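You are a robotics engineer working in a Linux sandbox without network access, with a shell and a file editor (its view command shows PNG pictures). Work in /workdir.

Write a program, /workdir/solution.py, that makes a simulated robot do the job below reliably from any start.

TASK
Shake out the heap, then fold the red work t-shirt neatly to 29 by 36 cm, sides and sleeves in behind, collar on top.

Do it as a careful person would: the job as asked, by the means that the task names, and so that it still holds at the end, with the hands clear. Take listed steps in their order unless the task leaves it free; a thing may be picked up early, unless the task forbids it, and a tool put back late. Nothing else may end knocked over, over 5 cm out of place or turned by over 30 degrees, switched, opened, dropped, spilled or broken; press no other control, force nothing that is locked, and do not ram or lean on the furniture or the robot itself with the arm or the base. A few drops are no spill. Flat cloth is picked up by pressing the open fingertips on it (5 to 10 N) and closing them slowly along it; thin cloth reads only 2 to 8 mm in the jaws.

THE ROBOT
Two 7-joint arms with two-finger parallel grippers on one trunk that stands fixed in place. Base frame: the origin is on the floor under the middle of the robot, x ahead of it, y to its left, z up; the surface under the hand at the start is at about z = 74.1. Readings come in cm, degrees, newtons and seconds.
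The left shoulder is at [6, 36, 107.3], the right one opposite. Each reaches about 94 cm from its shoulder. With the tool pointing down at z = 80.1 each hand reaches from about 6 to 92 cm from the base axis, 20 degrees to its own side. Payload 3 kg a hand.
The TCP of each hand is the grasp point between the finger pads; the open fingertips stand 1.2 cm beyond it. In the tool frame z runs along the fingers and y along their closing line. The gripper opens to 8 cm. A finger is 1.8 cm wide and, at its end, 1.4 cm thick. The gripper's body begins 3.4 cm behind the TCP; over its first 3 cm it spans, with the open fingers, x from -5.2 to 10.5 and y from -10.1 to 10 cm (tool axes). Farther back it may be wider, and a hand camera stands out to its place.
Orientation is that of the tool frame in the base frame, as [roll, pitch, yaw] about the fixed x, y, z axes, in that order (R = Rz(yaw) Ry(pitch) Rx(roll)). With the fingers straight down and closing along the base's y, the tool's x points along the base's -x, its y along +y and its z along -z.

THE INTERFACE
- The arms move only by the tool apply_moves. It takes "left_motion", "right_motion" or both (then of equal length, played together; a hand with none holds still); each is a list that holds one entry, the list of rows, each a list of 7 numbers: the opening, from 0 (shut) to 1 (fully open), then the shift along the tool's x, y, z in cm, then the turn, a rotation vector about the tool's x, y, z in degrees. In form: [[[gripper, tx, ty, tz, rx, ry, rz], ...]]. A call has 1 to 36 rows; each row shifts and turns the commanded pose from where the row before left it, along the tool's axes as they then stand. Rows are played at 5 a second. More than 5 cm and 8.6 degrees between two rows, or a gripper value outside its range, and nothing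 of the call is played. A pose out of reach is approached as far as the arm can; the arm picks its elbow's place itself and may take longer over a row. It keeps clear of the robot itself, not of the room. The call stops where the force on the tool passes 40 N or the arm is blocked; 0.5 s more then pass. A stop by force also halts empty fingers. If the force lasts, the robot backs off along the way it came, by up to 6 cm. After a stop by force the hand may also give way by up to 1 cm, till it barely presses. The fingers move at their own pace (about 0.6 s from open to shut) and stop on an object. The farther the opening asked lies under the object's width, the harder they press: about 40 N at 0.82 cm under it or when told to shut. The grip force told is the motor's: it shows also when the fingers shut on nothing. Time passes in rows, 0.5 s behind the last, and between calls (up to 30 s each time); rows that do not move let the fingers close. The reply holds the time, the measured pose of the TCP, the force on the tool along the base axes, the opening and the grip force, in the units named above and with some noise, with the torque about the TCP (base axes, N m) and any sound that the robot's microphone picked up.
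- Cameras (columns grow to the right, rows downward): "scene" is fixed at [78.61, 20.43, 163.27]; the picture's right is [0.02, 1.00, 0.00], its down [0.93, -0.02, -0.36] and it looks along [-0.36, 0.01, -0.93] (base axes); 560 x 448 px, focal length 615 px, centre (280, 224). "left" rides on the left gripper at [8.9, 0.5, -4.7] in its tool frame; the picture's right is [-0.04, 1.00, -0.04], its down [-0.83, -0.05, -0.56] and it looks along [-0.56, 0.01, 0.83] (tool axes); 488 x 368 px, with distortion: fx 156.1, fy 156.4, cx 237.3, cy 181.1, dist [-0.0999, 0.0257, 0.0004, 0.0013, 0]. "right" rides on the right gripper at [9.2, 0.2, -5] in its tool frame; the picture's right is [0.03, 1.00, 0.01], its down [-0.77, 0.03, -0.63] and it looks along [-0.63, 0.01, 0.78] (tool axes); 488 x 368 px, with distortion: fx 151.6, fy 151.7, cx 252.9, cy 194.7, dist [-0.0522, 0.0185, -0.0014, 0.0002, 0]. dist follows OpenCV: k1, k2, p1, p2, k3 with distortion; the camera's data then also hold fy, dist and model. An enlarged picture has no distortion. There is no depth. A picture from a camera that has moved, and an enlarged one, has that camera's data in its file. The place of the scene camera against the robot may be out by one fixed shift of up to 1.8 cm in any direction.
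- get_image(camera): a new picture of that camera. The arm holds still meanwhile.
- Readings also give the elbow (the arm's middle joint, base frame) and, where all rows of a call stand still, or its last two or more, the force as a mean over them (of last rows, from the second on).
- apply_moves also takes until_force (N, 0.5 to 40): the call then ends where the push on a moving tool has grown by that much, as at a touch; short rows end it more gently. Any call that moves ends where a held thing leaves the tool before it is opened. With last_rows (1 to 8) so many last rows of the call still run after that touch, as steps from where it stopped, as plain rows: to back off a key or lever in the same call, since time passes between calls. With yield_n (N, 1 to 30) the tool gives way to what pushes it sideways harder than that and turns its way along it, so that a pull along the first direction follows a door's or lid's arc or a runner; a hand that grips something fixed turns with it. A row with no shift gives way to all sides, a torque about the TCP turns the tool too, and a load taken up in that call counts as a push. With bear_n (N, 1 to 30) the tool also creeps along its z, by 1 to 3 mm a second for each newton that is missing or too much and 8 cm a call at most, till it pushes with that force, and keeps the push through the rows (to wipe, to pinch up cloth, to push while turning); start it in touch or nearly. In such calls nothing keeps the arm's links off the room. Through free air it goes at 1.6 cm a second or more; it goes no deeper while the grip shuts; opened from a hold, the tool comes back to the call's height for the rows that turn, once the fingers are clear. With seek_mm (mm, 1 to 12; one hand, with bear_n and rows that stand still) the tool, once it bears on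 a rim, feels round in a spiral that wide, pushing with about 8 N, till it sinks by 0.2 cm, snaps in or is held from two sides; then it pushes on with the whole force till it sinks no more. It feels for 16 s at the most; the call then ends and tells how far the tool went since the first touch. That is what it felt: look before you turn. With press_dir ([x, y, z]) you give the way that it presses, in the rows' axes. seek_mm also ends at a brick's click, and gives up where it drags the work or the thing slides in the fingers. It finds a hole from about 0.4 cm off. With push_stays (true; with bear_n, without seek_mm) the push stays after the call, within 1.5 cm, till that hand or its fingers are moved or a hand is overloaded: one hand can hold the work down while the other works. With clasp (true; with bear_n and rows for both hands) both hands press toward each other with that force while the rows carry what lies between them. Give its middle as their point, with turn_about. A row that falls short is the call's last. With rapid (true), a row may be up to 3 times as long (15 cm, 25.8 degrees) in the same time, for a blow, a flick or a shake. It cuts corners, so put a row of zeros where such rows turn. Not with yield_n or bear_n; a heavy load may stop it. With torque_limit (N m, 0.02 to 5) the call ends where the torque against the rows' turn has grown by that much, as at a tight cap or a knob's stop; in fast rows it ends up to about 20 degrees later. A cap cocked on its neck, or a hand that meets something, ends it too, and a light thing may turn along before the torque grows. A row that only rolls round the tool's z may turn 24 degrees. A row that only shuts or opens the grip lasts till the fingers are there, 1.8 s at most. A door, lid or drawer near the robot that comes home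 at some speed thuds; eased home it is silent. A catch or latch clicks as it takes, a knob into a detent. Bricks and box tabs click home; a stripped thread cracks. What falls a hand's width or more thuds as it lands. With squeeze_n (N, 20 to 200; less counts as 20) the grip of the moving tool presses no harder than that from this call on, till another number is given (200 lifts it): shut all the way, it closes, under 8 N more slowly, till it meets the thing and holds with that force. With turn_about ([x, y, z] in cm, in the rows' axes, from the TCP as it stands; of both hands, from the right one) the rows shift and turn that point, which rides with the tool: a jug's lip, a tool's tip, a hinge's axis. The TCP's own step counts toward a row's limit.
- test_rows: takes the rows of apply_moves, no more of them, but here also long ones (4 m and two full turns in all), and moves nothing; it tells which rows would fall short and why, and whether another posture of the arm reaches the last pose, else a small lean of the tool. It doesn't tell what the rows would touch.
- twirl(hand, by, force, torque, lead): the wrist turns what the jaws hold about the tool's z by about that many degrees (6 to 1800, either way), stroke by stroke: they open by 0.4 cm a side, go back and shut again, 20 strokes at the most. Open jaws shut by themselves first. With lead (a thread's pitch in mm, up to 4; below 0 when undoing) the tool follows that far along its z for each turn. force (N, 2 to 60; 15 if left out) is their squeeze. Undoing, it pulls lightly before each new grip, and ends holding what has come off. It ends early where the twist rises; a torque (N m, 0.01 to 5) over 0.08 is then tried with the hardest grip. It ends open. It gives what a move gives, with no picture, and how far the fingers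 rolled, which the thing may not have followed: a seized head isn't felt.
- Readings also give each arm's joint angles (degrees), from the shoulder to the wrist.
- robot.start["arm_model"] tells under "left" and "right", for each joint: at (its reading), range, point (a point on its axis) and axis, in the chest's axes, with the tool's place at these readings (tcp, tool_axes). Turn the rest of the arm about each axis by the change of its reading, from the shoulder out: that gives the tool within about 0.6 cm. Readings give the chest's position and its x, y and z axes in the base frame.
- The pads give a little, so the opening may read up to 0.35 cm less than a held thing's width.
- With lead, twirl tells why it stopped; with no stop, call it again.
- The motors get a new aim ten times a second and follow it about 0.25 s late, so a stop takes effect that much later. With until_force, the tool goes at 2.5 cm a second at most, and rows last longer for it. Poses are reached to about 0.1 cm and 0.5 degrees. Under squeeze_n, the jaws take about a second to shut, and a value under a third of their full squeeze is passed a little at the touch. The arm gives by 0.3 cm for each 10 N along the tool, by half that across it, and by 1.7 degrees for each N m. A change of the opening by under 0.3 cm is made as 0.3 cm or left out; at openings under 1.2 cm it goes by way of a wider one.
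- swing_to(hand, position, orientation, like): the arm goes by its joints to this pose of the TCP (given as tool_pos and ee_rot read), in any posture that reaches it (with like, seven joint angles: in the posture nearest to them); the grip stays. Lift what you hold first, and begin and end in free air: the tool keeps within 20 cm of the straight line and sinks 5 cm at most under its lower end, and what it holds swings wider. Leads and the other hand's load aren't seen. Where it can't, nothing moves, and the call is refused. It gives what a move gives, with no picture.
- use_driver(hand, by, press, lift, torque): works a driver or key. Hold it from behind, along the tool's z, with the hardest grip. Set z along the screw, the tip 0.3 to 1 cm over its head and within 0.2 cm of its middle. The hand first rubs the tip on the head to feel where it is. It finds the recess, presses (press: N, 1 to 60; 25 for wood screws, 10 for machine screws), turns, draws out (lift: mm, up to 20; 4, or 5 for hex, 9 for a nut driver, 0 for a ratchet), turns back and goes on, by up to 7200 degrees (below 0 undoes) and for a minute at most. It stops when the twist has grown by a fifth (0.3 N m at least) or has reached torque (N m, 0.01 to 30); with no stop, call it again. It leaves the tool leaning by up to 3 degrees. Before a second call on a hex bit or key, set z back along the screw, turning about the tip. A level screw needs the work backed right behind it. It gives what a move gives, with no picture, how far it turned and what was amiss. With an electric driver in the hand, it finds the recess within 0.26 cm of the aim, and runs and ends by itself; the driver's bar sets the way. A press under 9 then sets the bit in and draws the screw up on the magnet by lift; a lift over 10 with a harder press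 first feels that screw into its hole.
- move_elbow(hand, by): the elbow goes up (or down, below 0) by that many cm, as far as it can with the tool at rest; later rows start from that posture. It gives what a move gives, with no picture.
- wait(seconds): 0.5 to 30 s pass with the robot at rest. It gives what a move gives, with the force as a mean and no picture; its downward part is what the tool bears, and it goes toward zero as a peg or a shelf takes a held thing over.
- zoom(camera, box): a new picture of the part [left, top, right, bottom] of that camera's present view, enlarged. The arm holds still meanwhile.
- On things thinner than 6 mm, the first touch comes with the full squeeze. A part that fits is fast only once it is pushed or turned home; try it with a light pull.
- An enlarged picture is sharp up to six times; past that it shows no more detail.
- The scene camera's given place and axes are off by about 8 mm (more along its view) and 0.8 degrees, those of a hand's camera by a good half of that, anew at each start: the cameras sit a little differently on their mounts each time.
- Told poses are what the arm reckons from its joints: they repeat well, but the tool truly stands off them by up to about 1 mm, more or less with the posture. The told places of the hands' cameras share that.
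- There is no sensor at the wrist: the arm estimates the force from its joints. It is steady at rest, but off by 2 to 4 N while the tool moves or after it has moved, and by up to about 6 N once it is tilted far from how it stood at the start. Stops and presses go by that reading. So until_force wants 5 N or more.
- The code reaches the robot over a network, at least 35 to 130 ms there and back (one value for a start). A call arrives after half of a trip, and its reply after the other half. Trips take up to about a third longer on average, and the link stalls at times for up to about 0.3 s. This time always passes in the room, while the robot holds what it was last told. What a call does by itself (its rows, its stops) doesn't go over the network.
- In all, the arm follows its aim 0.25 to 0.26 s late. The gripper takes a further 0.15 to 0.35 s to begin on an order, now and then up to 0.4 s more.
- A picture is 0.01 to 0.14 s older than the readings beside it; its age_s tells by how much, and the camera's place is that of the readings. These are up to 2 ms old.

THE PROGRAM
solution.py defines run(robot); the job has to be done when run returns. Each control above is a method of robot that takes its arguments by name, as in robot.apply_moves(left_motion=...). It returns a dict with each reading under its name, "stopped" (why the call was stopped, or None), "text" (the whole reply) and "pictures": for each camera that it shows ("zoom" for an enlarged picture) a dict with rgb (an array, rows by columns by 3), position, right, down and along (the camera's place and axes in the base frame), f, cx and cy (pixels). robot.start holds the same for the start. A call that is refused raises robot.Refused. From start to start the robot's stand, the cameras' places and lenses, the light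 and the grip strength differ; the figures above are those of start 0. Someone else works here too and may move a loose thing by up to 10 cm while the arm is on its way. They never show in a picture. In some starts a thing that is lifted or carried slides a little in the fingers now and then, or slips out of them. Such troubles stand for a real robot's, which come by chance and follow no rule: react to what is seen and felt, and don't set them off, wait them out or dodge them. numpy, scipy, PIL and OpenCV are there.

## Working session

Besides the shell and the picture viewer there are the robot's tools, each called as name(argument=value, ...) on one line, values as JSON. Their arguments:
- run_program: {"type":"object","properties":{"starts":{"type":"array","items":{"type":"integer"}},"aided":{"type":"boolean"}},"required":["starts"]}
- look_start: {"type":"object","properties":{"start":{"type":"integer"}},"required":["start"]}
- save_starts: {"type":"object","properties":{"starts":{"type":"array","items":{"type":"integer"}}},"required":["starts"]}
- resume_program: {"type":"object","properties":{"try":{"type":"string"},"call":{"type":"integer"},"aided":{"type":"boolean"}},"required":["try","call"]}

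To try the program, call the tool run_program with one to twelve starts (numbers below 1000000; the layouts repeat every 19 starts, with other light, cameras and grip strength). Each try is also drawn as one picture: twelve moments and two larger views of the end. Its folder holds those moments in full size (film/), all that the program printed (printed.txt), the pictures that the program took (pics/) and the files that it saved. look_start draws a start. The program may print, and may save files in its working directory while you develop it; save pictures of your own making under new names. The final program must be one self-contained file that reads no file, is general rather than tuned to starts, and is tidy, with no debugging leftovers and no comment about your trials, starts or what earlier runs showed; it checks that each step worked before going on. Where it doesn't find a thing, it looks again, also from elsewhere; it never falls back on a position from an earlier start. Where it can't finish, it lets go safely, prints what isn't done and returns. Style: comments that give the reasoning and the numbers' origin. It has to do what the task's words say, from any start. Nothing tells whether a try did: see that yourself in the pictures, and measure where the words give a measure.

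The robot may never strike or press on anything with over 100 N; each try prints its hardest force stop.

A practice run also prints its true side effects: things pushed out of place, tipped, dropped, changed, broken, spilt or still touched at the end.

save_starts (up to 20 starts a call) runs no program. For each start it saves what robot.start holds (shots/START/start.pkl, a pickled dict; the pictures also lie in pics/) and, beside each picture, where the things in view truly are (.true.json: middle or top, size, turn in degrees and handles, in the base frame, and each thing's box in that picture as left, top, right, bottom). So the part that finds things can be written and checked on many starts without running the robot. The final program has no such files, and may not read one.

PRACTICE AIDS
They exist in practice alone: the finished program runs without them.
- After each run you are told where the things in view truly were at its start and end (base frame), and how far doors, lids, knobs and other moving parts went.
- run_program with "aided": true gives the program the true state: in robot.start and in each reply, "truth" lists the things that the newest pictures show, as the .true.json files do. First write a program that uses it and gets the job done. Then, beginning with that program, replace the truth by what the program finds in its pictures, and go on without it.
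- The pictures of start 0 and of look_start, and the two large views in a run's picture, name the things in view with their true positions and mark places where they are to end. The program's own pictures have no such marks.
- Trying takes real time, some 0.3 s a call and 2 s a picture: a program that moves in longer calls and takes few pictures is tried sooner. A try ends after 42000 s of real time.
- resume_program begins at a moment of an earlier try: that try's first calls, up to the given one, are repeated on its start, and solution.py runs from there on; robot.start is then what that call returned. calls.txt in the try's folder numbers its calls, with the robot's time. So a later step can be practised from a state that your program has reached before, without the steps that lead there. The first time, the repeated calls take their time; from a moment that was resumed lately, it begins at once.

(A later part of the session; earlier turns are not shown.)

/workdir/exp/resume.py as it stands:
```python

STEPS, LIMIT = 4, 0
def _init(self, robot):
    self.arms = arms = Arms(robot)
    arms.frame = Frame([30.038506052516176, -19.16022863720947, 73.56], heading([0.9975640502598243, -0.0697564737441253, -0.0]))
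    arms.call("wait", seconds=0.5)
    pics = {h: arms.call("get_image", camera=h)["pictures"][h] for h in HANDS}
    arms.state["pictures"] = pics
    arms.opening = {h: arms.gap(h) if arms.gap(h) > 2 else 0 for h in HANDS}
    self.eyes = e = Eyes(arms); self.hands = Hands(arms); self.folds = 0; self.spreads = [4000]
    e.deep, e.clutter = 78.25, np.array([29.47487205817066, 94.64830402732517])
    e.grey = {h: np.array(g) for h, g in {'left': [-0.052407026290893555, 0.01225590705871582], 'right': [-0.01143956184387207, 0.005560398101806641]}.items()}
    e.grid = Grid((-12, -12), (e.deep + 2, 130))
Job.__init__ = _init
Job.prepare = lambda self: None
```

```bash
cd /workdir && sed -n 1,330p src/d_job.py
```

```text
# ---------------------------------------------------------------- where to pinch
# A grip is a point on the table and the heading of the pleat that the fingers gather there.

def tip(view, direction):
    """The grip on the cloth's outermost point toward a heading: 3 cm in, where both fingertips find cloth."""
    if view.area == 0:
        raise Mishap("no cloth is in view")
    end = view.points[np.argmax(view.points @ along(direction))]
    inward = unit(view.points[np.linalg.norm(view.points - end, axis=1) < 7].mean(0) - end)
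    return end + 3.0 * inward, heading(inward)


def side_grips(view, layout, side):
    """Grips on one side of the shirt, the right hand's on the hem's corner and the left hand's on the
    shoulder; held by these, it hangs open like a flag. None if either is hidden."""
    corner = layout.place([side * HEM[0], 0])
    shoulder = [side * 22.0, np.interp(22.0, *zip(NECK, SLEEVE)) - 2.8]     # over the side seam, just inside the edge
    twin = layout.to_pattern(layout.mirror(layout.spread(shoulder)))        # what the crease lays on the same spot
    shoulder = layout.place(shoulder)
    # A corner at the crease is the shirt's right end; one across from the crease is its back right corner.
    right = tip(view, -45 if layout.beyond(corner) > 20 else -90)
    if (np.linalg.norm(right[0] - corner) > 16 or layout.beyond(shoulder) < 15
            or PATTERN_GRID.at(PATTERN_DEPTH, twin)[0] > -1.5 or view.grid.at(view.depth, shoulder)[0] < -3):
        return None
    rim = view.grid.points(np.abs(view.depth - 2.5) < 0.2)                  # half a pinch inside the outline
    left = rim[np.argmin(np.linalg.norm(rim - shoulder, axis=1))]
    line = left - right[0]                                                  # 56 cm long in the pattern
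    if not (40 < np.linalg.norm(line) < 70 and 20 < heading(line) < 130):   # else the arms would cross
        return None
    return {"left": (left, heading(line)), "right": (right[0], heading(line) if layout.beyond(corner) > 20 else right[1])}


def line_grips(view, point, yaw):
    """Grips on both ends of a fold line across the cloth; its heading points to the left hand's end."""
    line = point + np.arange(-100, 100, 0.1)[:, None] * along(yaw)
    line = line[(view.grid.at(view.depth, line) > 2.2) & (line.min(1) > 2)]     # on the cloth, and on the table
    if len(line) < 300:
        raise Mishap("the fold line crosses less than 30 cm of cloth")
    return {"left": (line[-1], yaw), "right": (line[0], yaw)}


def span(points):
    """How far apart the hands' points lie, seen from above."""
    return float(np.linalg.norm(np.subtract(points["left"], points["right"])[:2]))


def crowded(points):
    """Whether the hands are so nearly one behind the other that the arms are in each other's way:
    a gripper is 20 cm wide, and wants some room."""
    return len(points) == 2 and points["left"][1] - points["right"][1] < 28


# ---------------------------------------------------------------- handling cloth

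PINCH = 5.0         # opening for a pinch: it gathers a pleat half as high, about the length of the pads
HOLDING = 0.08      # least gap that tells of cloth in the jaws: empty they read 0, with thin cloth 0.2 to 0.8
RAPID = 14.5        # cm a row for shakes; the interface allows 15
LOW = TIP + 1.0     # height of the TCP when cloth is put down: the fingertips stay 1 cm off the table


class Hands:
    """Pinching, carrying, laying down and letting go of cloth."""

    def __init__(self, arms):
        self.arms = arms

    def yaws(self):
        return {hand: heading(self.arms.axes(hand)[:, 1]) - 90 for hand in HANDS}

    def places(self):
        return {hand: self.arms.position(hand)[:2] for hand in HANDS}

    def grip_axes(self, hand, point, yaw, least_lean=0):
        """Tool axes for a grip, or None if it is off the table or out of reach. Far out the tool has to lean,
        by 20 degrees at most so that its camera clears the table, and last of all to turn outward."""
        out = self.arms.outward(hand, point)
        for lean, share in ((0, 1), (5, 1), (10, 1), (15, 1), (20, 1), (20, 0.6), (20, 0.3), (20, 0)):
            axes = tool(out + share * wrap(yaw - out, 180), max(lean, least_lean))
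            if min(point) > 0.5 and self.arms.spare_reach(hand, [*point, TIP], axes) > 0:
                return axes
        return None

    def can_pinch(self, grips):
        return all(self.grip_axes(hand, *grips[hand]) is not None for hand in grips)

    def carry(self, hand, point, yaw=None, least_lean=0):
        """The pose in which a hand holds cloth at a point. From about the shoulder's height up, and far out,
        the tool leans outward: that keeps the wrist within its range and adds to the reach."""
        out = self.arms.outward(hand, point)
        yaw = out if yaw is None else yaw
        for lean in np.arange(max(np.clip(point[2] - 28, 0, 75), least_lean), 91, 5):
            if self.arms.spare_reach(hand, point, tool(yaw, lean, out)) > 1.5:
                break
        return dict(at=np.array(point, float), axes=tool(yaw, lean, out), lean=lean)

    def holding(self, points, yaws=None, **pace):
        """A waypoint that holds cloth at a point for each hand named."""
        return {**{hand: self.carry(hand, points[hand], yaws and yaws[hand]) for hand in points}, **pace}

    def farthest(self, hand, start, ahead, distance, height):
        """The point so far ahead of a start, or the last one before it that is in reach and over the table."""
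        for out in np.arange(distance, -0.1, -0.5):
            point = [*(start + out * ahead), height]
            if point[0] >= 2 and self.arms.spare_reach(hand, point, self.carry(hand, point)["axes"]) > 1:
                break
        return point

    def stations(self, points, height):
        """Places above the points where each arm is clear of the other, and neither folded up nor stretched."""
        points = {hand: np.array(point[:2], float) for hand, point in points.items()}
        if crowded(points):
            points = {"left": points["left"] + [0, 14], "right": points["right"] - [0, 22]}
        stations = {}
        for hand, point in points.items():
            shoulder = self.arms.shoulder(hand)[:2]
            distance = np.clip(np.linalg.norm(point - shoulder), 40, 72)
            stations[hand] = np.array([*(shoulder + distance * unit(point - shoulder)), height])
        return stations

    def pinch(self, grips):
        """Presses the open fingertips on the cloth and closes them slowly along it."""
        arms = self.arms
        points = {hand: grips[hand][0] for hand in grips}
        # Close behind the left hand, the right one leans its wrist out from under the left forearm.
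        leans = {"left": 0, "right": 20 if crowded(points) and span(points) < 32 else 0}
        axes = {hand: self.grip_axes(hand, *grips[hand], leans[hand]) for hand in grips}
        if any(axes[hand] is None for hand in grips):
            raise Mishap("a place to pinch is out of reach")
        # Heights of the TCP at which the fingertips, 1.8 cm wide, just touch the table.
        floor = {hand: TIP * abs(axes[hand][2, 2]) + 0.9 * abs(axes[hand][2, 0]) for hand in grips}

        def above(hand, distance, **more):
            return dict(at=np.array([*points[hand], floor[hand]]) - distance * axes[hand][:, 2], **more)

        def clearance(hand):
            return arms.position(hand)[2] - floor[hand]

        stations = self.stations(points, 22)
        for hand in sorted(grips, reverse=True):        # the right hand first: the left arm may come above it
            arms.swing(hand, stations[hand], axes[hand])
        arms.move({hand: above(hand, 9, opening=PINCH) for hand in grips})
        arms.play({hand: above(hand, 0.9) for hand in grips})
        # The arm gives 0.3 cm for 10 N, so aiming at the table presses flat cloth with about 7 N.
        # Where thicker cloth ends the call early, each hand goes on by that much give at most.
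        if arms.play({hand: above(hand, 0.03) for hand in grips}, step=0.3, until_force=9):
            arms.play({hand: above(hand, max(clearance(hand) - 0.35, 0.03)) for hand in grips})
        # Fingers must not scrape along the bare table: where no cloth holds them off it, they hover.
        bare = [hand for hand in grips if clearance(hand) < 0.11]
        if bare:
            log("  BARE", bare)
            arms.play({hand: above(hand, 0.18) for hand in bare})
        if arms.play(*({hand: dict(opening=gap) for hand in grips} for gap in (3.4, 1.8, 0))):
            # A stop by force halts the fingers: ease off, and give them 0.8 s to shut.
            arms.play({hand: dict(at=arms.position(hand) + [0, 0, 0.1], opening=0) for hand in grips}, {"rows": 4})
        self.check_hold(grips)

    def check_hold(self, hands):
        for hand in hands:
            if self.arms.gap(hand) < HOLDING:
                raise Mishap(f"the {hand} hand holds no cloth")

    def release(self, hands):
        """Opens the fingers, but not so wide that they push the cloth, and lifts them clear."""
        arms = self.arms
        arms.play({hand: dict(opening=3.5) for hand in hands})
        stations = self.stations({hand: arms.position(hand) for hand in hands}, 18)
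        arms.play({hand: dict(at=arms.position(hand) - 5 * arms.axes(hand)[:, 2]) for hand in hands},
                  {**{hand: dict(at=stations[hand]) for hand in hands}, "step": 8})

    def shake(self, pose):
        """Waypoints for two quick jerks down and up again; each pauses for a row, or its corner would be cut."""
        return [{**{hand: dict(at=pose[hand]["at"] - [0, 0, drop]) for hand in HANDS if hand in pose}, "step": RAPID}
                for drop in (12, 12, 0, 0, 12, 12, 0, 0)]

    def hang(self, depth, longest, middle, yaws=None):
        """Lifts cloth that hangs `depth` from both hands so high that a shake clears the table, draws its top edge
        taut (to `longest` at most) and shakes it. Returns how far apart the hands then are."""
        arms = self.arms
        width = span(self.places()) - 2         # slack on the way up, while the tools lean

        def pose(height, **pace):
            points = {"left": [22, middle + width / 2, height], "right": [22, middle - width / 2, height]}
            return self.holding(points, yaws, **pace)

        arms.move({hand: dict(at=arms.position(hand) - 4 * arms.axes(hand)[:, 2]) for hand in HANDS},
                  pose(30, step=7), pose(depth + 14, step=9))
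        self.check_hold(HANDS)
        # 6 N is about the least pull that the arms can feel; by then they have gone 1.5 cm too far.
        pull = np.array([0, max(longest - width, 2) / 2, 0])
        arms.play({"left": dict(at=arms.aim("left")[0] + pull), "right": dict(at=arms.aim("right")[0] - pull)},
                  step=0.5, until_force=6)
        self.check_hold(HANDS)
        log("  TAUT", round(width, 1), round(span(self.places()), 1))
        width = max(width, span(self.places()) - 1.5)
        arms.move(pose(depth + 14), *self.shake(pose(depth + 14)))
        return width

    def fling(self, ends, ahead, depth, yaws=None):
        """Lays down what hangs `depth` from both hands, and lets go of it at the ends. The hands swing it ahead and
        drop for two rows, a third of its period, so that its lower edge lands at the far end of the swing.
        Then they come back and down at about 45 degrees, which pays the cloth out flat."""
        top, throw = 1.16 * depth, depth + 1.5
        back = np.linspace((throw - 3.5, top - 13), (4, 5), round(depth / 9) + 1)
        path = [(throw, top, 9), (throw - 1.5, top - 5.5, RAPID), *((*point, RAPID) for point in back), (0, LOW, 3)]
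        waypoints = []
        for out, height, step in path:
            # A tool rights itself by 18 degrees a row at most: more would add rows and spoil the timing.
            waypoints.append({"step": step, **{
                hand: self.carry(hand, self.farthest(hand, ends[hand], ahead, out, height), yaws and yaws[hand],
                                 waypoints[-1][hand]["lean"] - 18 if waypoints else 0) for hand in HANDS}})
            log("    LAY", *(np.append(waypoints[-1][hand]["at"], waypoints[-1][hand]["lean"]) for hand in HANDS))
        self.arms.move(*waypoints)
        self.check_hold(HANDS)
        self.release(HANDS)

    def let_go(self):
        """Lowers whatever the hands hold onto the table, opens them and takes each to its own side."""
        arms = self.arms
        homes = {"left": [22, 62], "right": [18, 22]}       # in easy reach, and a heap's radius inside the table
        holders = [hand for hand in HANDS if HOLDING < arms.gap(hand) < 2.5 and arms.position(hand)[2] > 8]
        if any(arms.position(hand)[2] > 30 for hand in holders):
            arms.play(self.holding({hand: [*homes[hand], arms.position(hand)[2]] for hand in holders}),
                      self.holding({hand: [*homes[hand], 8] for hand in holders}), step=7)
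        elif holders:
            arms.play({hand: dict(at=[*arms.position(hand)[:2], 8]) for hand in holders})
        busy = [hand for hand in HANDS if arms.gap(hand) < 3 or arms.position(hand)[2] < 12]
        if busy:
            self.release(busy)
        for hand, side in (("right", -10), ("left", 10)):
            arms.play({hand: dict(at=[homes[hand][0], homes[hand][1] + side, 35])})


# ---------------------------------------------------------------- the job

WIDTH, LENGTH = 29.0, 36.0
MOST_STEPS = 40     # the job takes 5 or 6 steps if each works at once; the rest is for doing them again
MOST_SPREADS = 8    # in a row; each turns the shirt over, so that is four chances of a smooth lay with the print up
LOOSE, SPREAD, HALVED, HALF_TUCKED, FOLDED = "loose", "spread out", "folded in half", "folded but for one side", "folded"


class Job:
    """Looks at the shirt before each step, and goes on only if the step before has left it as it should."""

    def __init__(self, robot):
        self.arms = Arms(robot)
        self.eyes = Eyes(self.arms)
        self.hands = Hands(self.arms)
        self.table_known = False
        self.stage = LOOSE
        self.steps = self.shakes = 0
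        self.spreads = self.mishaps = 0         # in a row

    def park(self):
        """Takes the right hand out of the way, to where its camera sees what hangs from the left one."""
        frame, place = self.arms.frame, [40, -52, 112]
        if np.linalg.norm(frame.to_base(self.arms.position("right")) - place) > 2:
            self.arms.swing("right", frame.from_base(place), frame.axes.T @ tool(80, 62))

    def lookouts(self, places):
        """Takes the left camera to one place after another. From 65 cm up it sees the table's whole depth;
        the tool leans because the camera is mounted at a slant."""
        self.park()
        for place in places:
            self.arms.swing("left", [*place, 65], tool(180, 22, 0))
            yield place

    def look(self):
        for _ in self.lookouts([(31, 48), (20, 25), (20, 75)]):
            view = self.eyes.top_view()
            if view.area > LEAST_AREA:
                return view
        raise Mishap("the shirt is not to be seen on the table")

    def find_table(self):
        """Sets the table's axes: its edges by sight, and its height by a touch well clear of the heap."""
        arms = self.arms
        arms.frame = Frame([0, 0, NOMINAL_TOP], 0.0)
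        if not any(self.eyes.survey() for _ in self.lookouts([(60, 27), (52, 5), (52, 50)])):
            raise Mishap("no table with a red heap on it is in view")
        view = self.eyes.top_view()
        spot = max([(16, 80), (12, 30)], key=lambda spot: -view.grid.at(view.depth, spot)[0])
        arms.swing("left", [*spot, 22], tool(0))
        arms.move({"left": dict(at=[*spot, TIP + 2.3], opening=JAW)})       # the told height is good to about 1 cm
        touched = arms.play({"left": dict(at=[*spot, TIP - 2.7])}, step=0.14, until_force=6)
        height = arms.position("left")[2] - TIP
        arms.move({"left": dict(at=[*spot, 22])})
        if not touched or height > 2:
            raise Mishap("the table was not felt where it should be")
        arms.frame.origin[2] += height
        self.table_known = True
        log("TABLE", np.round(arms.frame.origin, 2).tolist(), heading(arms.frame.axes[:, 0]), self.eyes.deep, self.eyes.clutter)

    def loose_grip(self, view):
        """Where to pick the shirt up for a shake. A heap is taken by its sharpest tip, which is likely a corner.
        A shirt that was shaken before is taken by its right end, which hung lowest and so is a corner for sure;
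        every third time by its far end instead, lest the same tangle come back for ever."""
        grips = sorted((tip(view, direction) for direction in range(0, 360, 10)),
                       key=lambda grip: np.sum(np.linalg.norm(view.points - grip[0], axis=1) < 9))
        if view.area > 1000:        # twice a heap's
            grips.insert(0, tip(view, 0 if self.shakes % 3 == 0 else -90))
        grips = [grip for grip in grips if self.hands.can_pinch({"left": grip})]
        if not grips:
            raise Mishap("no part of the shirt is in reach")
        return grips[9 * self.mishaps % len(grips)]         # after a mishap, somewhere else

    def rope(self, grip):
        """Shakes the shirt from one pinch of the left hand, so that it hangs as a rope, and lays that along the
        table with its tail to the right. The hand keeps hold. Returns whether it fell out to its full length."""
        arms, hands = self.arms, self.hands
        log("ACT rope")
        hands.pinch({"left": grip})
        top = np.array([24.0, 34.0, DIAGONAL + 12])         # clear of the table through the shakes
        pose = hands.holding({"left": top}, step=10)
        start = arms.position("left")
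        arms.move({"left": dict(at=start + [0, 0, 4])},
                  hands.holding({"left": [*(0.4 * start + 0.6 * top)[:2], 45]}, step=10), pose, *hands.shake(pose))
        hands.check_hold(["left"])
        length = np.clip(self.eyes.hanging_length(), 35, DIAGONAL)
        log("  HANG", top, "L", round(length, 1))
        # Held anywhere near a corner, it hangs 60 cm or more. A shorter rope is thick, and is laid farther in.
        full = length > 58
        lane, tail = 16 if full else 26, 45 - length / 2
        arms.move(hands.holding({"left": [lane, tail, length + 7]}),
                  hands.holding({"left": [lane - 1, tail + length + 10, 3]}), step=8)
        hands.check_hold(["left"])
        return full

    def shake_out(self, view):
```

```bash
cd /workdir && sed -n 331,800p src/d_job.py; cat src/z_debug.py
```

```text
        """Ropes the shirt, takes the rope's tail as well and lays the shirt out between the two. As a rule they
        are a sleeve and the opposite corner of the hem, and it then lies flat but for a crease between them."""
        arms, hands = self.arms, self.hands
        grip = self.loose_grip(view)
        mark(view, [grip[0]])
        self.stage, self.spreads = LOOSE, 0
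        self.shakes += 1
        if not self.rope(grip):
            hands.release(["left"])
            self.rope(tip(self.look(), -90))
        log("ACT stretch")
        arms.swing("right", [14, 16, 42], tool(45))         # above the tail, to see it
        hands.pinch({"right": tip(self.eyes.top_view("right", Grid((-12, -12), (60, 80))), -90)})
        depth = 48      # of the other sleeve below the diagonal
        width = hands.hang(depth, DIAGONAL + 2, middle=42)
        left = min(12 + width, self.eyes.clutter[1] - 6)
        hands.fling({"left": np.array([7.0, left]), "right": np.array([7.0, left - width])}, along(0), depth)

    def spread(self, grips):
        """Lifts the shirt by one side, shakes it and lays it out with that side along the table's front edge and
        the collar to the left. It comes to lie on its other face."""
        arms, hands = self.arms, self.hands
        log("ACT spread")
        self.spreads += 1
        hands.pinch(grips)
        self.stage = LOOSE
        depth = HEM[0] + SLEEVE[0] - 2.3        # from the grips to the other sleeve's tip
        width = hands.hang(depth, 62, middle=42)
        # The far side, 43 cm on, has to stay within the 79.5 cm that a hand reaches along the table.
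        near = {hand: np.clip(arms.shoulder(hand)[0] + 79.5 - 43, 2, 4.5) for hand in HANDS}
        hands.fling({"left": np.array([near["left"], 9 + width]), "right": np.array([near["right"], 9])}, along(0), depth)
        self.stage = SPREAD

    def fold_in_half(self, view, flat):
        """Lifts the shirt by both ends of the line across its middle, turns it by a quarter and lays it down
        from the front: the hem's half comes to lie underneath, the collar on top and toward the robot."""
        hands = self.hands
        log("ACT half_fold")
        share = 1 - (LENGTH - 0.3) / NECK[1]        # the tucks draw the packet a little longer
        grips = line_grips(view, (flat.hem + share * flat.length) * along(flat.heading), flat.heading - 90)
        mark(view, [g[0] for g in grips.values()])
        hands.pinch(grips)
        self.stage = LOOSE
        yaws = {hand: yaw + 90 - grips[hand][1] for hand, yaw in hands.yaws().items()}      # the pleats turn along
        middle = 30     # there both hands reach both sides, and the sleeves are still on the table
        width = hands.hang(LENGTH, span(hands.places()) + 4, middle, yaws)
        ends = {"left": np.array([LENGTH + 3, middle + width / 2]), "right": np.array([LENGTH + 3, middle - width / 2])}
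        hands.fling(ends, along(180), LENGTH, yaws)
        self.stage = HALVED

    def tuck(self, packet, side):
        """Folds the left (1) or right (-1) side in behind, sleeve and all: the hands lift its fold line till the
        flap hangs free over the shirt, and lay it back outward, so that the flap lands first and is covered."""
        arms, hands = self.arms, self.hands
        log("ACT tuck", side)
        # The round fold and the pleat's slack put the finished edge about 2 cm outside the pinched line.
        # The second fold is measured from the first, which makes up for any error in that.
        across = (WIDTH / 2 if side == 1 else WIDTH - packet.sides[1]) - 2.0
        # One hand is at the crease, the other a pinch short of the hem, so that both take both layers.
        grips = {hand: (packet.origin + [side * across, distance] @ packet.axes, packet.heading - 180)
                 for hand, distance in (("left", 3.0), ("right", 25.3))}
        hands.pinch(grips)
        self.stage = LOOSE
        yaw = hands.yaws()["left"]

        def pose(inward, height, **pace):
            left, right = ([*(grips[hand][0] + [-side * inward, taut] @ packet.axes), height + TIP]
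                           for hand, taut in zip(HANDS, (-0.5, 0.5)))
            return {"left": hands.carry("left", left, yaw), "right": dict(at=right), **pace}

        # The sleeve hangs 23 cm. Up and down just steeper than 45 degrees, the rest of the shirt is not dragged;
        # the pause at the top lets the flap's swing die down.
        arms.move(pose(1.5, 4), pose(19, 23), pose(23, 24.5, step=2), {"rows": 3},
                  *(pose(*point, step=3) for point in ((17, 17), (9.5, 11), (3.5, 5.5), (0, 1.8))))
        hands.check_hold(HANDS)
        hands.release(HANDS)
        self.stage = HALF_TUCKED if side == 1 else FOLDED

    def in_order(self, packet):
        """Whether the folds so far are right. The sizes may be off by 1.5 cm, and by 1 cm more for each
        20 steps gone by: starting again gets less and less worth its while."""
        off = 1.5 + self.steps / 20
        left, right = packet.sides[1], packet.sides[-1]
        if self.stage == HALVED:
            shape = min(left, right) > WIDTH / 2 + 4        # there is a flap to tuck on each side
        elif self.stage == HALF_TUCKED:
            shape = abs(left - (WIDTH / 2 - 1.2)) < off + 0.5       # the second tuck draws out 1.2 cm of slack
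        else:
            # The sloping shoulders and the neck leave a tenth of the rectangle empty.
            shape = abs(packet.width - WIDTH) < off and abs(left - right) < 3 * off and packet.fill > 0.9 - off / 40
        length = LENGTH if self.stage == FOLDED else LENGTH - 0.7
        return shape and abs(packet.length - length) < off

    def step(self):
        """Looks at the shirt and does what comes next. Returns the finished packet, or None if more is to do."""
        self.steps += 1
        if not self.table_known:
            self.find_table()
        view = self.look()
        if self.stage in (HALVED, HALF_TUCKED, FOLDED):
            packet = Packet(view)
            if view.face_up and self.in_order(packet):
                return packet if self.stage == FOLDED else self.tuck(packet, 1 if self.stage == HALVED else -1)
            print(f"The shirt is {self.stage}, but not neatly ({packet.width:.1f} by {packet.length:.1f} cm): starting again.")
            return self.shake_out(view)
        if self.stage == SPREAD and view.face_up and view.area > 0.7 * PATTERN_AREA:
            flat = Flat(view)
            if flat.is_smooth(self.spreads):
                return self.fold_in_half(view, flat)
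        # With one crease it covers half its area; much less is not worth a fit.
        if self.spreads < MOST_SPREADS and view.area > 0.42 * PATTERN_AREA:
            for layout in fit_layouts(view):
                log("  FIT", layout.parameters, "size", round(layout.size, 3), "misfit", round(layout.misfit, 2))
                for side in (1, -1):
                    grips = side_grips(view, layout, side)
                    if grips and self.hands.can_pinch(grips):
                        mark(view, layout.place(resample(PATTERN, 0.5)), (255, 255, 0), line=True)
                        mark(view, [g[0] for g in grips.values()])
                        return self.spread(grips)
        return self.shake_out(view)

    def recover(self):
        """Lets go after a mishap. A step that fails three times in a row is given up for a fresh shake."""
        self.mishaps += 1
        if self.mishaps >= 3:
            self.stage, self.spreads = LOOSE, MOST_SPREADS
        try:
            if self.table_known:
                self.hands.let_go()
        except Mishap as trouble:
            print(f"While letting go: {trouble}.")


def run(robot):
    job = Job(robot)
    while job.steps < MOST_STEPS and job.mishaps < 8:
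        try:
            packet = job.step()
        except Mishap as trouble:
            log("MISHAP", trouble)
            print(f"Letting go and looking again: {trouble}.")
            job.recover()
            continue
        job.mishaps = 0
        if packet:
            print(f"The shirt is folded, collar on top, to {packet.width:.1f} by {packet.length:.1f} cm.")
            portrait(job)
            return
    print(f"Not done: the shirt is not neatly folded to {WIDTH:.0f} by {LENGTH:.0f} cm. It is left {job.stage}.")


# ================================================================ DEBUG (development only)
import time as _time, pickle as _pickle, traceback as _tb
_T0 = _time.time(); _LOG = None; _N = [0]; _TRUTH = [None]; _V = [0]; _ARMS = [None]
def log(*a):
    global _LOG
    if _LOG is None: _LOG = open("log.txt", "w")
    with np.printoptions(precision=1, suppress=True, linewidth=200):
        print(*a, file=_LOG, flush=True)
def _r(v): return np.round(np.asarray(v, float), 1).tolist()
_call = Arms.call
def _dcall(self, name, **kw):
    _ARMS[0] = self
    who = "/".join(f.name for f in _tb.extract_stack()[-6:-1] if not f.name.startswith(("_", "<")) and f.name not in ("run", "move", "colours"))
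    try:
        rep = _call(self, name, **kw)
    except Exception as e:
        log("REFUSED", name, who, e); raise
    _N[0] += 1
    s = self.state
    opts = {k: v for k, v in kw.items() if not k.endswith("motion") and k not in ("position", "orientation", "like")}
    n = [len(v[0]) for k, v in kw.items() if k.endswith("motion")]
    log(f"[{_N[0]}] {name} {who} {n} {opts} t={s['t']:.1f} real={_time.time()-_T0:.0f}", ("STOP " + rep["stopped"]) if rep.get("stopped") else "")
    extra = [l for l in rep["text"].split("\n") if not l.startswith(("t:", "left_", "right_", "chest", "left joints", "right joints", "stopped", "stops so far", "taken"))]
    if extra and name != "zoom": log("     TEXT", extra)
    if name in ("apply_moves", "swing_to", "wait"):
        for h in HANDS:
            if h + "_motion" in kw or kw.get("hand") == h:
                log("     ", h[0], _r(self.position(h)), "F", s[h + "_ft_force"], "gap", s[h + "_finger_gap"], "q", [int(q) for q in s[h + "_joint angles"]])
    for t in rep.get("truth", []) or []:
        if "shirt" in t["name"]:
            d = dict(c=_r(self.frame.from_base(t["own_corners"])), neck=_r(self.frame.from_base(t["neck"])), open=t["lies_open"], k=_r(self.frame.from_base(t["corners"])), top=float(round(t["top_z"] - self.frame.origin[2], 1)),
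                     **{k: v for k, v in t.items() if k not in ("own_corners", "neck", "lies_open", "top_z", "name", "box", "centre", "corners")})
            if d != _TRUTH[0]: log("      T", d)
            _TRUTH[0] = d
    return rep
Arms.call = _dcall
_tv = Eyes.top_view
def _dtv(self, *a, **k):
    v = _tv(self, *a, **k); _V[0] += 1; v.name = f"v{_V[0]:02d}_c{_N[0]}"
    log("  VIEW", v.name, "area", round(v.area), "pale", round(v.pale.sum() / PX ** 2, 1))
    _pickle.dump(dict(low=v.grid.low, shape=v.grid.shape, rgb=cv2.imencode(".png", v.rgb)[1], cloth=np.packbits(v.cloth), pale=np.packbits(v.pale), truth=_TRUTH[0],
                      origin=self.arms.frame.origin, axes=self.arms.frame.axes, deep=self.deep, clutter=self.clutter, grey=self.grey), open(v.name + ".pkl", "wb"))
    v.im = v.rgb[..., ::-1].copy()
    cs, _ = cv2.findContours(v.cloth.astype(np.uint8), cv2.RETR_LIST, cv2.CHAIN_APPROX_NONE)
    cv2.drawContours(v.im, cs, -1, (0, 255, 255), 1)
    v.im = np.ascontiguousarray(v.im[::-1, ::-1])
    if _TRUTH[0]:
        for p, l in zip(_TRUTH[0]["c"] + [_TRUTH[0]["neck"]], ["h0", "h1", "s2", "s3", "n"]): mark(v, [p[:2]], (255, 255, 255), l)
    mark(v, [[self.deep, 0], [0, 0], [0, 130]], (255, 128, 0), line=True)
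    mark(v, [[self.deep, self.clutter[1]], self.clutter, [self.clutter[0], 130]], (255, 128, 0), line=True)
    return v
Eyes.top_view = _dtv
def mark(v, pts, col=(255, 0, 255), label=None, line=False):
    if not hasattr(v, "im"): return
    px = [(int(v.grid.shape[1] - 1 - (p[1] - v.grid.low[1]) * PX), int(v.grid.shape[0] - 1 - (p[0] - v.grid.low[0]) * PX)) for p in pts]
    if line: cv2.polylines(v.im, [np.array(px, np.int32)], False, col, 1)
    else:
        for p in px: cv2.circle(v.im, p, 3, col, -1)
    if label: cv2.putText(v.im, label, (px[0][0] + 4, px[0][1] - 4), 0, 0.5, col, 1)
    cv2.imwrite(v.name + ".jpg", v.im)
def portrait(job):
    a = job.arms
    a.swing("left", [14, 52, 30], tool(-70, 10))
    cv2.imwrite("portrait.jpg", a.call("zoom", camera="left", box=[90, 20, 400, 250])["pictures"]["zoom"]["rgb"][..., ::-1])
_run = run
def run(robot):
    try:
        _run(robot)
    except Exception:
        log(_tb.format_exc()); print(_tb.format_exc()[-400:])
    print("real", round(_time.time() - _T0))
_step = Job.step
def _dstep(self):
    if _time.time() - _T0 > LIMIT + {LOOSE: 0, SPREAD: 900}.get(self.stage, 2500):
        self.look(); self.steps = 999; return None
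    return _step(self)
Job.step = _dstep
LIMIT = 6000
```

```bash
cd /workdir && ls runs | tail -30; ls runs/014_start111; cat tools/mont.py; cat tools/mkresume.py
```

```text
011_start16
011_start2
011_start3
011_start6
011_start8
011_start9
012_start0
012_start1
012_start10
012_start11
012_start13
012_start17
012_start18
012_start3
012_start4
012_start5
012_start7
012_start8
014_start101
014_start104
014_start105
014_start108
014_start109
014_start110
014_start111
014_start113
014_start115
014_start116
014_start117
014_start118
calls.txt
film
film.png
log.txt
pics
printed.txt
solution.py
v01_c4.jpg
v01_c4.pkl
v02_c10.jpg
v02_c10.pkl
v03_c23.jpg
v03_c23.pkl
v04_c33.jpg
v04_c33.pkl
v05_c48.jpg
v05_c48.pkl
v06_c50.jpg
v06_c50.pkl
v07_c52.jpg
v07_c52.pkl
v08_c57.jpg
v08_c57.pkl
v09_c59.jpg
v09_c59.pkl
v10_c61.jpg
v10_c61.pkl
v11_c66.jpg
v11_c66.pkl
v12_c68.jpg
v12_c68.pkl
v13_c70.jpg
v13_c70.pkl
v14_c75.jpg
v14_c75.pkl
v15_c77.jpg
v15_c77.pkl
v16_c79.jpg
v16_c79.pkl
v17_c84.jpg
v17_c84.pkl
v18_c86.jpg
v18_c86.pkl
v19_c88.jpg
v19_c88.pkl
v20_c93.jpg
v20_c93.pkl
v21_c95.jpg
v21_c95.pkl
v22_c97.jpg
v22_c97.pkl
v23_c102.jpg
v23_c102.pkl
v24_c104.jpg
v24_c104.pkl
v25_c106.jpg
v25_c106.pkl
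v26_c111.jpg
v26_c111.pkl
v27_c113.jpg
v27_c113.pkl
v28_c115.jpg
v28_c115.pkl
import sys, cv2, numpy as np
def mont(ims, cols, labels=None, scale=1.0):
    ims=[cv2.resize(i,None,fx=scale,fy=scale,interpolation=cv2.INTER_AREA if scale<1 else cv2.INTER_CUBIC) if scale!=1 else i for i in ims]
    h=max(i.shape[0] for i in ims); w=max(i.shape[1] for i in ims)
    rows=(len(ims)+cols-1)//cols
    out=np.zeros((rows*h,cols*w,3),np.uint8)
    for k,i in enumerate(ims):
        if i.ndim==2: i=cv2.cvtColor(i,cv2.COLOR_GRAY2BGR)
        r,c=divmod(k,cols)
        out[r*h:r*h+i.shape[0],c*w:c*w+i.shape[1]]=i
        if labels: cv2.putText(out,str(labels[k]),(c*w+3,r*h+14),0,0.5,(0,255,255),1)
    return out
if __name__=='__main__':
    out,cols,scale=sys.argv[1],int(sys.argv[2]),float(sys.argv[3])
    fs=sys.argv[4:]
    cv2.imwrite(out,mont([cv2.imread(f) for f in fs],cols,[f[-28:] for f in fs],scale))
"""usage: mkresume.py view.pkl folds steps -> exp/resume.py (state of the job at that look)"""
import sys,pickle,numpy as np
d=pickle.load(open(sys.argv[1],'rb'))
open('/workdir/exp/resume.py','w').write(f'''
STEPS, LIMIT = {sys.argv[3]}, {sys.argv[4] if len(sys.argv)>4 else 0}
def _init(self, robot):
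    self.arms = arms = Arms(robot)
    arms.frame = Frame({d['origin'].tolist()}, heading({d['axes'][:,0].tolist()}))
    arms.call("wait", seconds=0.5)
    pics = {{h: arms.call("get_image", camera=h)["pictures"][h] for h in HANDS}}
    arms.state["pictures"] = pics
    arms.opening = {{h: arms.gap(h) if arms.gap(h) > 2 else 0 for h in HANDS}}
    self.eyes = e = Eyes(arms); self.hands = Hands(arms); self.folds = {sys.argv[2]}; self.spreads = 1; self.kept = False
    e.deep, e.clutter = {float(d['deep'])}, np.array({np.asarray(d['clutter']).tolist()})
    e.grey = {{h: np.array(g) for h, g in {({h:g.tolist() for h,g in d['grey'].items()})}.items()}}
    e.grid = Grid((-12, -12), (e.deep + 2, 130))
Job.__init__ = _init
Job.prepare = lambda self: None
''')
```

```bash
cd /workdir && ls runs/014_*/portrait.jpg; python tools/mont.py view/a.png 3 0.9 runs/014_*/portrait.jpg; python -c "
import cv2; print(cv2.imread('view/a.png').shape)"
```

```text
runs/014_start101/portrait.jpg
runs/014_start104/portrait.jpg
runs/014_start108/portrait.jpg
runs/014_start109/portrait.jpg
runs/014_start110/portrait.jpg
runs/014_start113/portrait.jpg
runs/014_start115/portrait.jpg
runs/014_start116/portrait.jpg
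runs/014_start118/portrait.jpg
(1005, 1317, 3)
```

View /workdir/view/a.png

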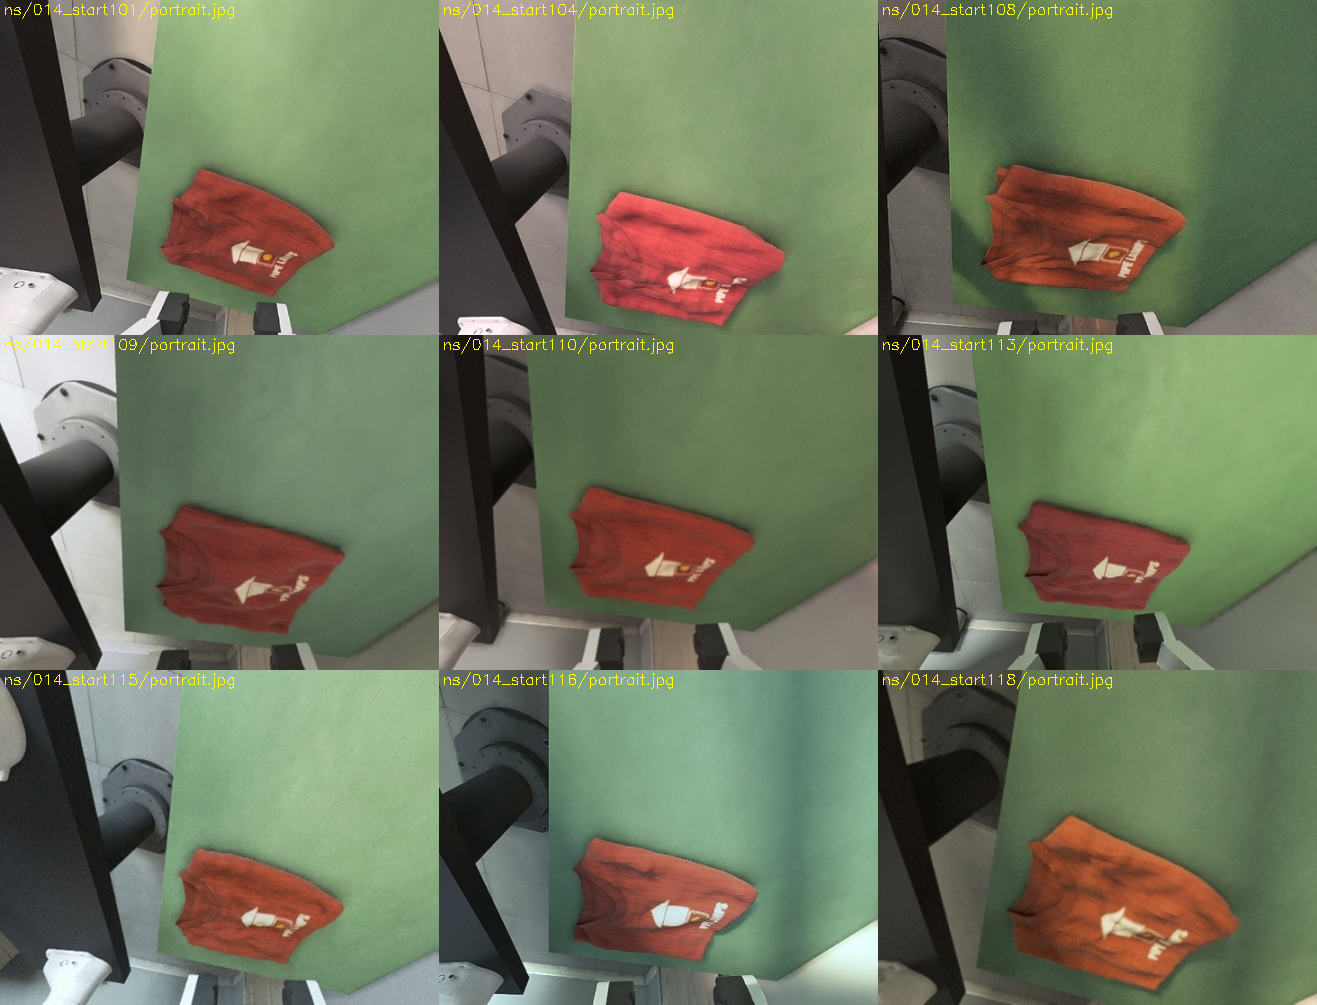

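```bash
cd /workdir && sed -n '/^\[33\]/,/^\[50\]/p' runs/014_start111/log.txt | cut -c1-330; head -60 runs/014_start111/calls.txt | cut -c1-150 | tail -30; ls runs/014_start111/film runs/014_start111/pics | head -60
```

```text
[33] zoom step/shake_out/top_view [] {'camera': 'right', 'box': [97, 0, 433, 269]} t=87.5 real=1425 
  VIEW v04_c33 area 1035 pale 22.1
[34] swing_to step/shake_out/pinch/swing [] {'hand': 'right'} t=89.4 real=1473 
      r [13.8, 24.9, 22.0] F [-1.1, 0.3, 0.8] gap 8.01 q [53, 18, 1, 110, 0, 51, -52]
      T {'c': [[13.9, 87.1, 1.7], [16.5, 64.0, 0.1], [6.4, 27.9, 0.1], [17.8, 39.3, 3.7]], 'neck': [16.8, 24.0, 1.7], 'open': 0.32, 'k': [[12.5, 89.4, 0.6], [3.1, 27.5, 1.1], [15.8, 22.2, 1.0], [15.5, 91.2, 1.4]], 'top': 4.8}
[35] apply_moves step/shake_out/pinch/play [3] {} t=90.6 real=1503 
      r [13.9, 25.0, 10.3] F [0.4, -1.7, -0.6] gap 4.99 q [52, 30, 2, 112, -1, 37, -52]
[36] apply_moves step/shake_out/pinch/play [2] {} t=91.7 real=1533 
      r [13.8, 24.9, 2.2] F [-0.2, -0.4, 0.0] gap 4.99 q [53, 40, 1, 110, -1, 29, -52]
      T {'c': [[13.9, 87.1, 1.7], [16.5, 64.0, 0.1], [6.4, 27.9, 0.1], [17.8, 39.3, 3.7]], 'neck': [16.8, 23.8, 0.9], 'open': 0.32, 'k': [[12.5, 89.4, 0.6], [3.1, 27.5, 1.1], [16.9, 23.0, 0.2], [15.5, 91.2, 1.3]], 'top': 4.8}
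[37] apply_moves step/shake_out/pinch/play [3] {'until_force': 9} t=93.2 real=1577 STOP stopped in row 3 (right hand): the force on the tool changed by as much as was asked; the commanded pose now lies on the row's line, as far along as the tool got
      r [13.9, 25.0, 1.6] F [1.4, -1.8, 1.9] gap 4.99 q [53, 40, 1, 109, -1, 29, -52]
      T {'c': [[13.9, 87.1, 1.7], [16.5, 64.0, 0.1], [6.4, 27.9, 0.1], [17.8, 39.3, 3.7]], 'neck': [16.8, 23.8, 0.3], 'open': 0.32, 'k': [[12.5, 89.4, 0.6], [3.1, 27.5, 1.0], [17.0, 22.9, 0.1], [15.5, 91.2, 1.4]], 'top': 4.8}
[38] apply_moves step/shake_out/pinch/play [1] {} t=93.9 real=1600 
      r [13.9, 25.0, 1.6] F [0.2, -2.8, 6.9] gap 4.99 q [53, 40, 1, 109, -1, 29, -52]
      T {'c': [[13.9, 87.1, 1.7], [16.5, 64.0, 0.1], [6.4, 27.9, 0.1], [17.8, 39.3, 3.7]], 'neck': [16.8, 23.8, 0.2], 'open': 0.32, 'k': [[12.5, 89.4, 0.6], [3.1, 27.5, 1.0], [17.0, 22.9, 0.1], [15.5, 91.2, 1.4]], 'top': 4.8}
[39] apply_moves step/shake_out/pinch/play [3] {} t=101.3 real=1815 
      r [13.8, 25.0, 1.6] F [-0.8, -0.6, 8.4] gap 0.81 q [53, 40, 1, 109, -1, 29, -51]
      T {'c': [[13.9, 87.1, 1.7], [16.5, 64.0, 0.1], [6.6, 27.9, 0.1], [17.9, 39.3, 3.6]], 'neck': [14.9, 23.5, 0.3], 'open': 0.31, 'k': [[12.5, 89.4, 0.6], [3.3, 27.4, 1.0], [15.4, 22.0, 1.5], [15.5, 91.2, 1.4]], 'top': 4.8}
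[40] apply_moves step/shake_out/hang/play [11, 11] {'rapid': True} t=104.0 real=1882 
      l [21.8, 72.6, 62.0] F [0.9, -1.3, -1.3] gap 0.62 q [-2, -40, -22, 121, -24, 64, 18]
      r [21.7, 11.3, 62.0] F [0.1, 1.5, -2.5] gap 0.47 q [50, -10, -8, 100, -2, 56, 1]
      T {'c': [[21.3, 72.1, 60.0], [20.5, 62.2, 31.8], [23.1, 15.8, 39.4], [23.4, 32.3, 33.1]], 'neck': [23.8, 10.2, 60.6], 'open': 0.17, 'k': [[19.8, 73.4, 57.6], [20.6, 8.9, 61.0], [25.6, 11.7, 58.5], [23.9, 75.1, 60.6]], 'top': 64.1}
[41] apply_moves step/shake_out/hang/play [21, 21] {'until_force': 6} t=106.1 real=1915 STOP stopped in row 8 (right hand): the force on the tool changed by as much as was asked; the commanded pose now lies on the row's line, as far along as the tool got
      l [21.9, 75.3, 61.9] F [-0.6, -2.8, 0.0] gap 0.62 q [-2, -39, -25, 120, -24, 62, 15]
      r [21.7, 8.6, 62.0] F [-1.6, 5.4, -1.3] gap 0.47 q [53, -13, -13, 102, -3, 55, 0]
      T {'c': [[21.4, 74.8, 59.9], [21.0, 61.2, 33.2], [22.8, 17.6, 40.3], [22.4, 34.4, 37.2]], 'neck': [24.1, 8.2, 60.5], 'open': 0.16, 'k': [[21.8, 77.9, 59.1], [19.3, 7.4, 61.1], [24.8, 8.9, 60.5], [24.0, 77.8, 60.4]], 'top': 64.3}
  TAUT 61.5 66.7
[42] apply_moves step/shake_out/hang/play [9, 9] {'rapid': True} t=108.6 real=1951 
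      l [21.9, 74.5, 62.1] F [0.7, -1.7, -0.1] gap 0.62 q [-2, -39, -23, 120, -24, 63, 17]
      r [22.0, 9.3, 62.1] F [-1.5, 3.9, -0.3] gap 0.47 q [50, -11, -10, 101, -3, 56, 2]
      T {'c': [[21.4, 74.1, 60.1], [20.7, 61.5, 32.9], [24.0, 18.1, 38.9], [22.6, 34.3, 35.8]], 'neck': [24.3, 8.6, 60.5], 'open': 0.15, 'k': [[21.7, 77.2, 59.4], [19.5, 8.2, 61.2], [25.2, 9.3, 60.5], [23.9, 77.1, 60.6]], 'top': 64.2}
    LAY [56.5 77.2 55.7 37.7] [53.  12.  55.7 87.7]
    LAY [55.  77.2 50.2 27.2] [54.  12.  50.2 74.7]
    LAY [53.  77.2 42.7 14.7] [53.  12.  42.7 56.7]
    LAY [44.6 77.2 35.1  7.1] [44.6 12.  35.1 38.7]
    LAY [36.2 77.2 27.6  0. ] [36.2 12.  27.6 20.7]
    LAY [27.8 77.2 20.1  0. ] [27.8 12.  20.1  2.7]
    LAY [19.4 77.2 12.5  0. ] [19.4 12.  12.5  0. ]
    LAY [11.  77.2  5.   0. ] [11. 12.  5.  0.]
    LAY [ 7.  77.2  2.2  0. ] [ 7.  12.   2.2  0. ]
[43] apply_moves step/shake_out/fling/play [13, 13] {'rapid': True} t=112.1 real=2015 
      l [6.9, 77.2, 2.4] F [1.4, -0.7, 2.7] gap 0.6 q [-25, 18, -16, 157, 52, 6, -39]
      r [6.9, 11.9, 2.3] F [0.3, 1.7, 0.3] gap 0.44 q [56, 26, -5, 139, 8, 14, -6]
      T {'c': [[6.1, 75.9, 1.0], [32.1, 67.1, 0.2], [28.7, 21.2, 0.6], [33.3, 37.8, 0.2]], 'neck': [8.6, 11.2, 0.8], 'open': 0.45, 'k': [[5.3, 79.3, 0.8], [4.5, 9.9, 2.0], [28.7, 21.2, 0.6], [37.0, 63.4, 1.2]], 'top': 4.8}
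[44] apply_moves step/shake_out/fling/release/play [1, 1] {} t=117.7 real=2089 
      l [6.9, 77.2, 2.2] F [1.5, -0.2, 1.2] gap 3.51 q [-26, 19, -16, 157, 53, 6, -39]
      r [6.9, 11.9, 2.3] F [0.2, 0.5, -0.5] gap 3.56 q [56, 26, -5, 139, 8, 15, -6]
      T {'c': [[6.5, 75.6, 1.6], [32.1, 67.1, 0.2], [28.6, 21.2, 0.7], [33.3, 37.8, 0.2]], 'neck': [9.3, 11.1, 1.0], 'open': 0.49, 'k': [[5.1, 10.5, 1.2], [28.6, 21.2, 0.7], [37.0, 63.4, 1.2], [4.7, 79.3, 0.2]], 'top': 4.5}
[45] apply_moves step/shake_out/fling/release/play [4, 4] {'rapid': True} t=119.4 real=2112 
      l [10.2, 80.6, 18.1] F [0.0, 0.0, 1.5] gap 3.51 q [-7, -14, -50, 154, -19, 36, 13]
      r [6.9, 11.9, 18.1] F [0.2, 2.5, -1.0] gap 3.56 q [59, 2, -9, 140, 0, 37, 0]
      T {'c': [[6.9, 73.4, 2.0], [31.6, 63.1, 0.2], [22.1, 15.8, 0.2], [31.0, 33.9, 0.2]], 'neck': [9.1, 12.7, 12.7], 'open': 0.45, 'k': [[4.8, 11.4, 16.9], [23.1, 16.4, 0.6], [36.1, 59.1, 1.1], [6.2, 77.5, 0.6]], 'top': 19.7}
[46] swing_to step/look/lookouts/park/swing [] {'hand': 'right'} t=123.2 real=2176 
      r [1.2, -40.3, 37.9] F [-1.2, 2.0, -0.7] gap 3.56 q [-8, -14, -38, 132, 39, 98, -131]
      T {'c': [[6.5, -29.7, -70.7], [19.8, -7.3, -71.0], [4.4, -12.4, -73.9], [22.5, 1.8, -73.9]], 'neck': [12.6, -32.4, -73.7], 'open': 0.19, 'k': [[1.8, -32.6, -73.4], [6.1, -37.5, -72.7], [22.4, 2.9, -73.6], [14.0, 1.4, -72.7]], 'top': -65.1}
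[47] swing_to step/look/lookouts/swing [] {'hand': 'left'} t=128.3 real=2185 
      l [31.0, 48.0, 65.0] F [0.3, 0.8, 0.9] gap 3.51 q [-2, -20, -1, 99, -3, 78, -173]
      T {'c': [[6.5, -29.7, -70.7], [19.8, -7.3, -71.0], [4.4, -12.4, -73.9], [22.5, 1.8, -73.9]], 'neck': [12.6, -32.4, -73.7], 'open': 0.19, 'k': [[1.8, -32.6, -73.4], [6.1, -37.5, -72.7], [22.4, 2.9, -73.6], [14.0, 1.3, -72.7]], 'top': -65.1}
[48] zoom step/look/top_view [] {'camera': 'left', 'box': [21, 21, 414, 252]} t=128.3 real=2186 
  VIEW v05_c48 area 0 pale 0.0
[49] swing_to step/look/lookouts/swing [] {'hand': 'left'} t=129.9 real=2187 
      l [19.9, 25.0, 65.0] F [0.6, 0.0, 1.2] gap 3.51 q [19, -21, 9, 99, -10, 85, -142]
[50] zoom step/look/top_view [] {'camera': 'left', 'box': [0, 0, 353, 230]} t=129.9 real=2188 
31 83.0 s apply_moves
32 87.5 s swing_to
33 87.6 s zoom
34 89.4 s swing_to
35 90.6 s apply_moves
36 91.7 s apply_moves
37 93.2 s apply_moves
38 93.9 s apply_moves
39 101.3 s apply_moves
40 104.0 s apply_moves
41 106.1 s apply_moves
42 108.6 s apply_moves
43 112.1 s apply_moves
44 117.7 s apply_moves
45 119.4 s apply_moves
46 123.2 s swing_to
47 128.3 s swing_to
48 128.4 s zoom
49 129.9 s swing_to
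50 130.0 s zoom
51 133.0 s swing_to
52 133.0 s zoom
53 136.0 s apply_moves
54 138.0 s apply_moves
55 140.3 s swing_to
56 143.2 s swing_to
57 143.3 s zoom
58 144.8 s swing_to
59 144.9 s zoom
60 147.9 s swing_to
runs/014_start111/film:
00_0s.png
01_21s.png
02_39s.png
03_63s.png
04_79s.png
05_93s.png
06_118s.png
07_136s.png
08_159s.png
09_189s.png
10_210s.png
11_246s.png

runs/014_start111/pics:
000_left.json
000_left.png
000_right.json
000_right.png
000_scene.json
000_scene.png
004_zoom.json
004_zoom.png
005_zoom.json
005_zoom.png
013_zoom.json
013_zoom.png
031_zoom.json
031_zoom.png
041_zoom.json
041_zoom.png
045_zoom.json
045_zoom.png
065_zoom.json
065_zoom.png
067_zoom.json
067_zoom.png
069_zoom.json
069_zoom.png
076_zoom.json
076_zoom.png
078_zoom.json
078_zoom.png
080_zoom.json
080_zoom.png
087_zoom.json
087_zoom.png
089_zoom.json
089_zoom.png
091_zoom.json
091_zoom.png
097_zoom.json
097_zoom.png
099_zoom.json
099_zoom.png
102_zoom.json
102_zoom.png
108_zoom.json
108_zoom.png
110_zoom.json
```

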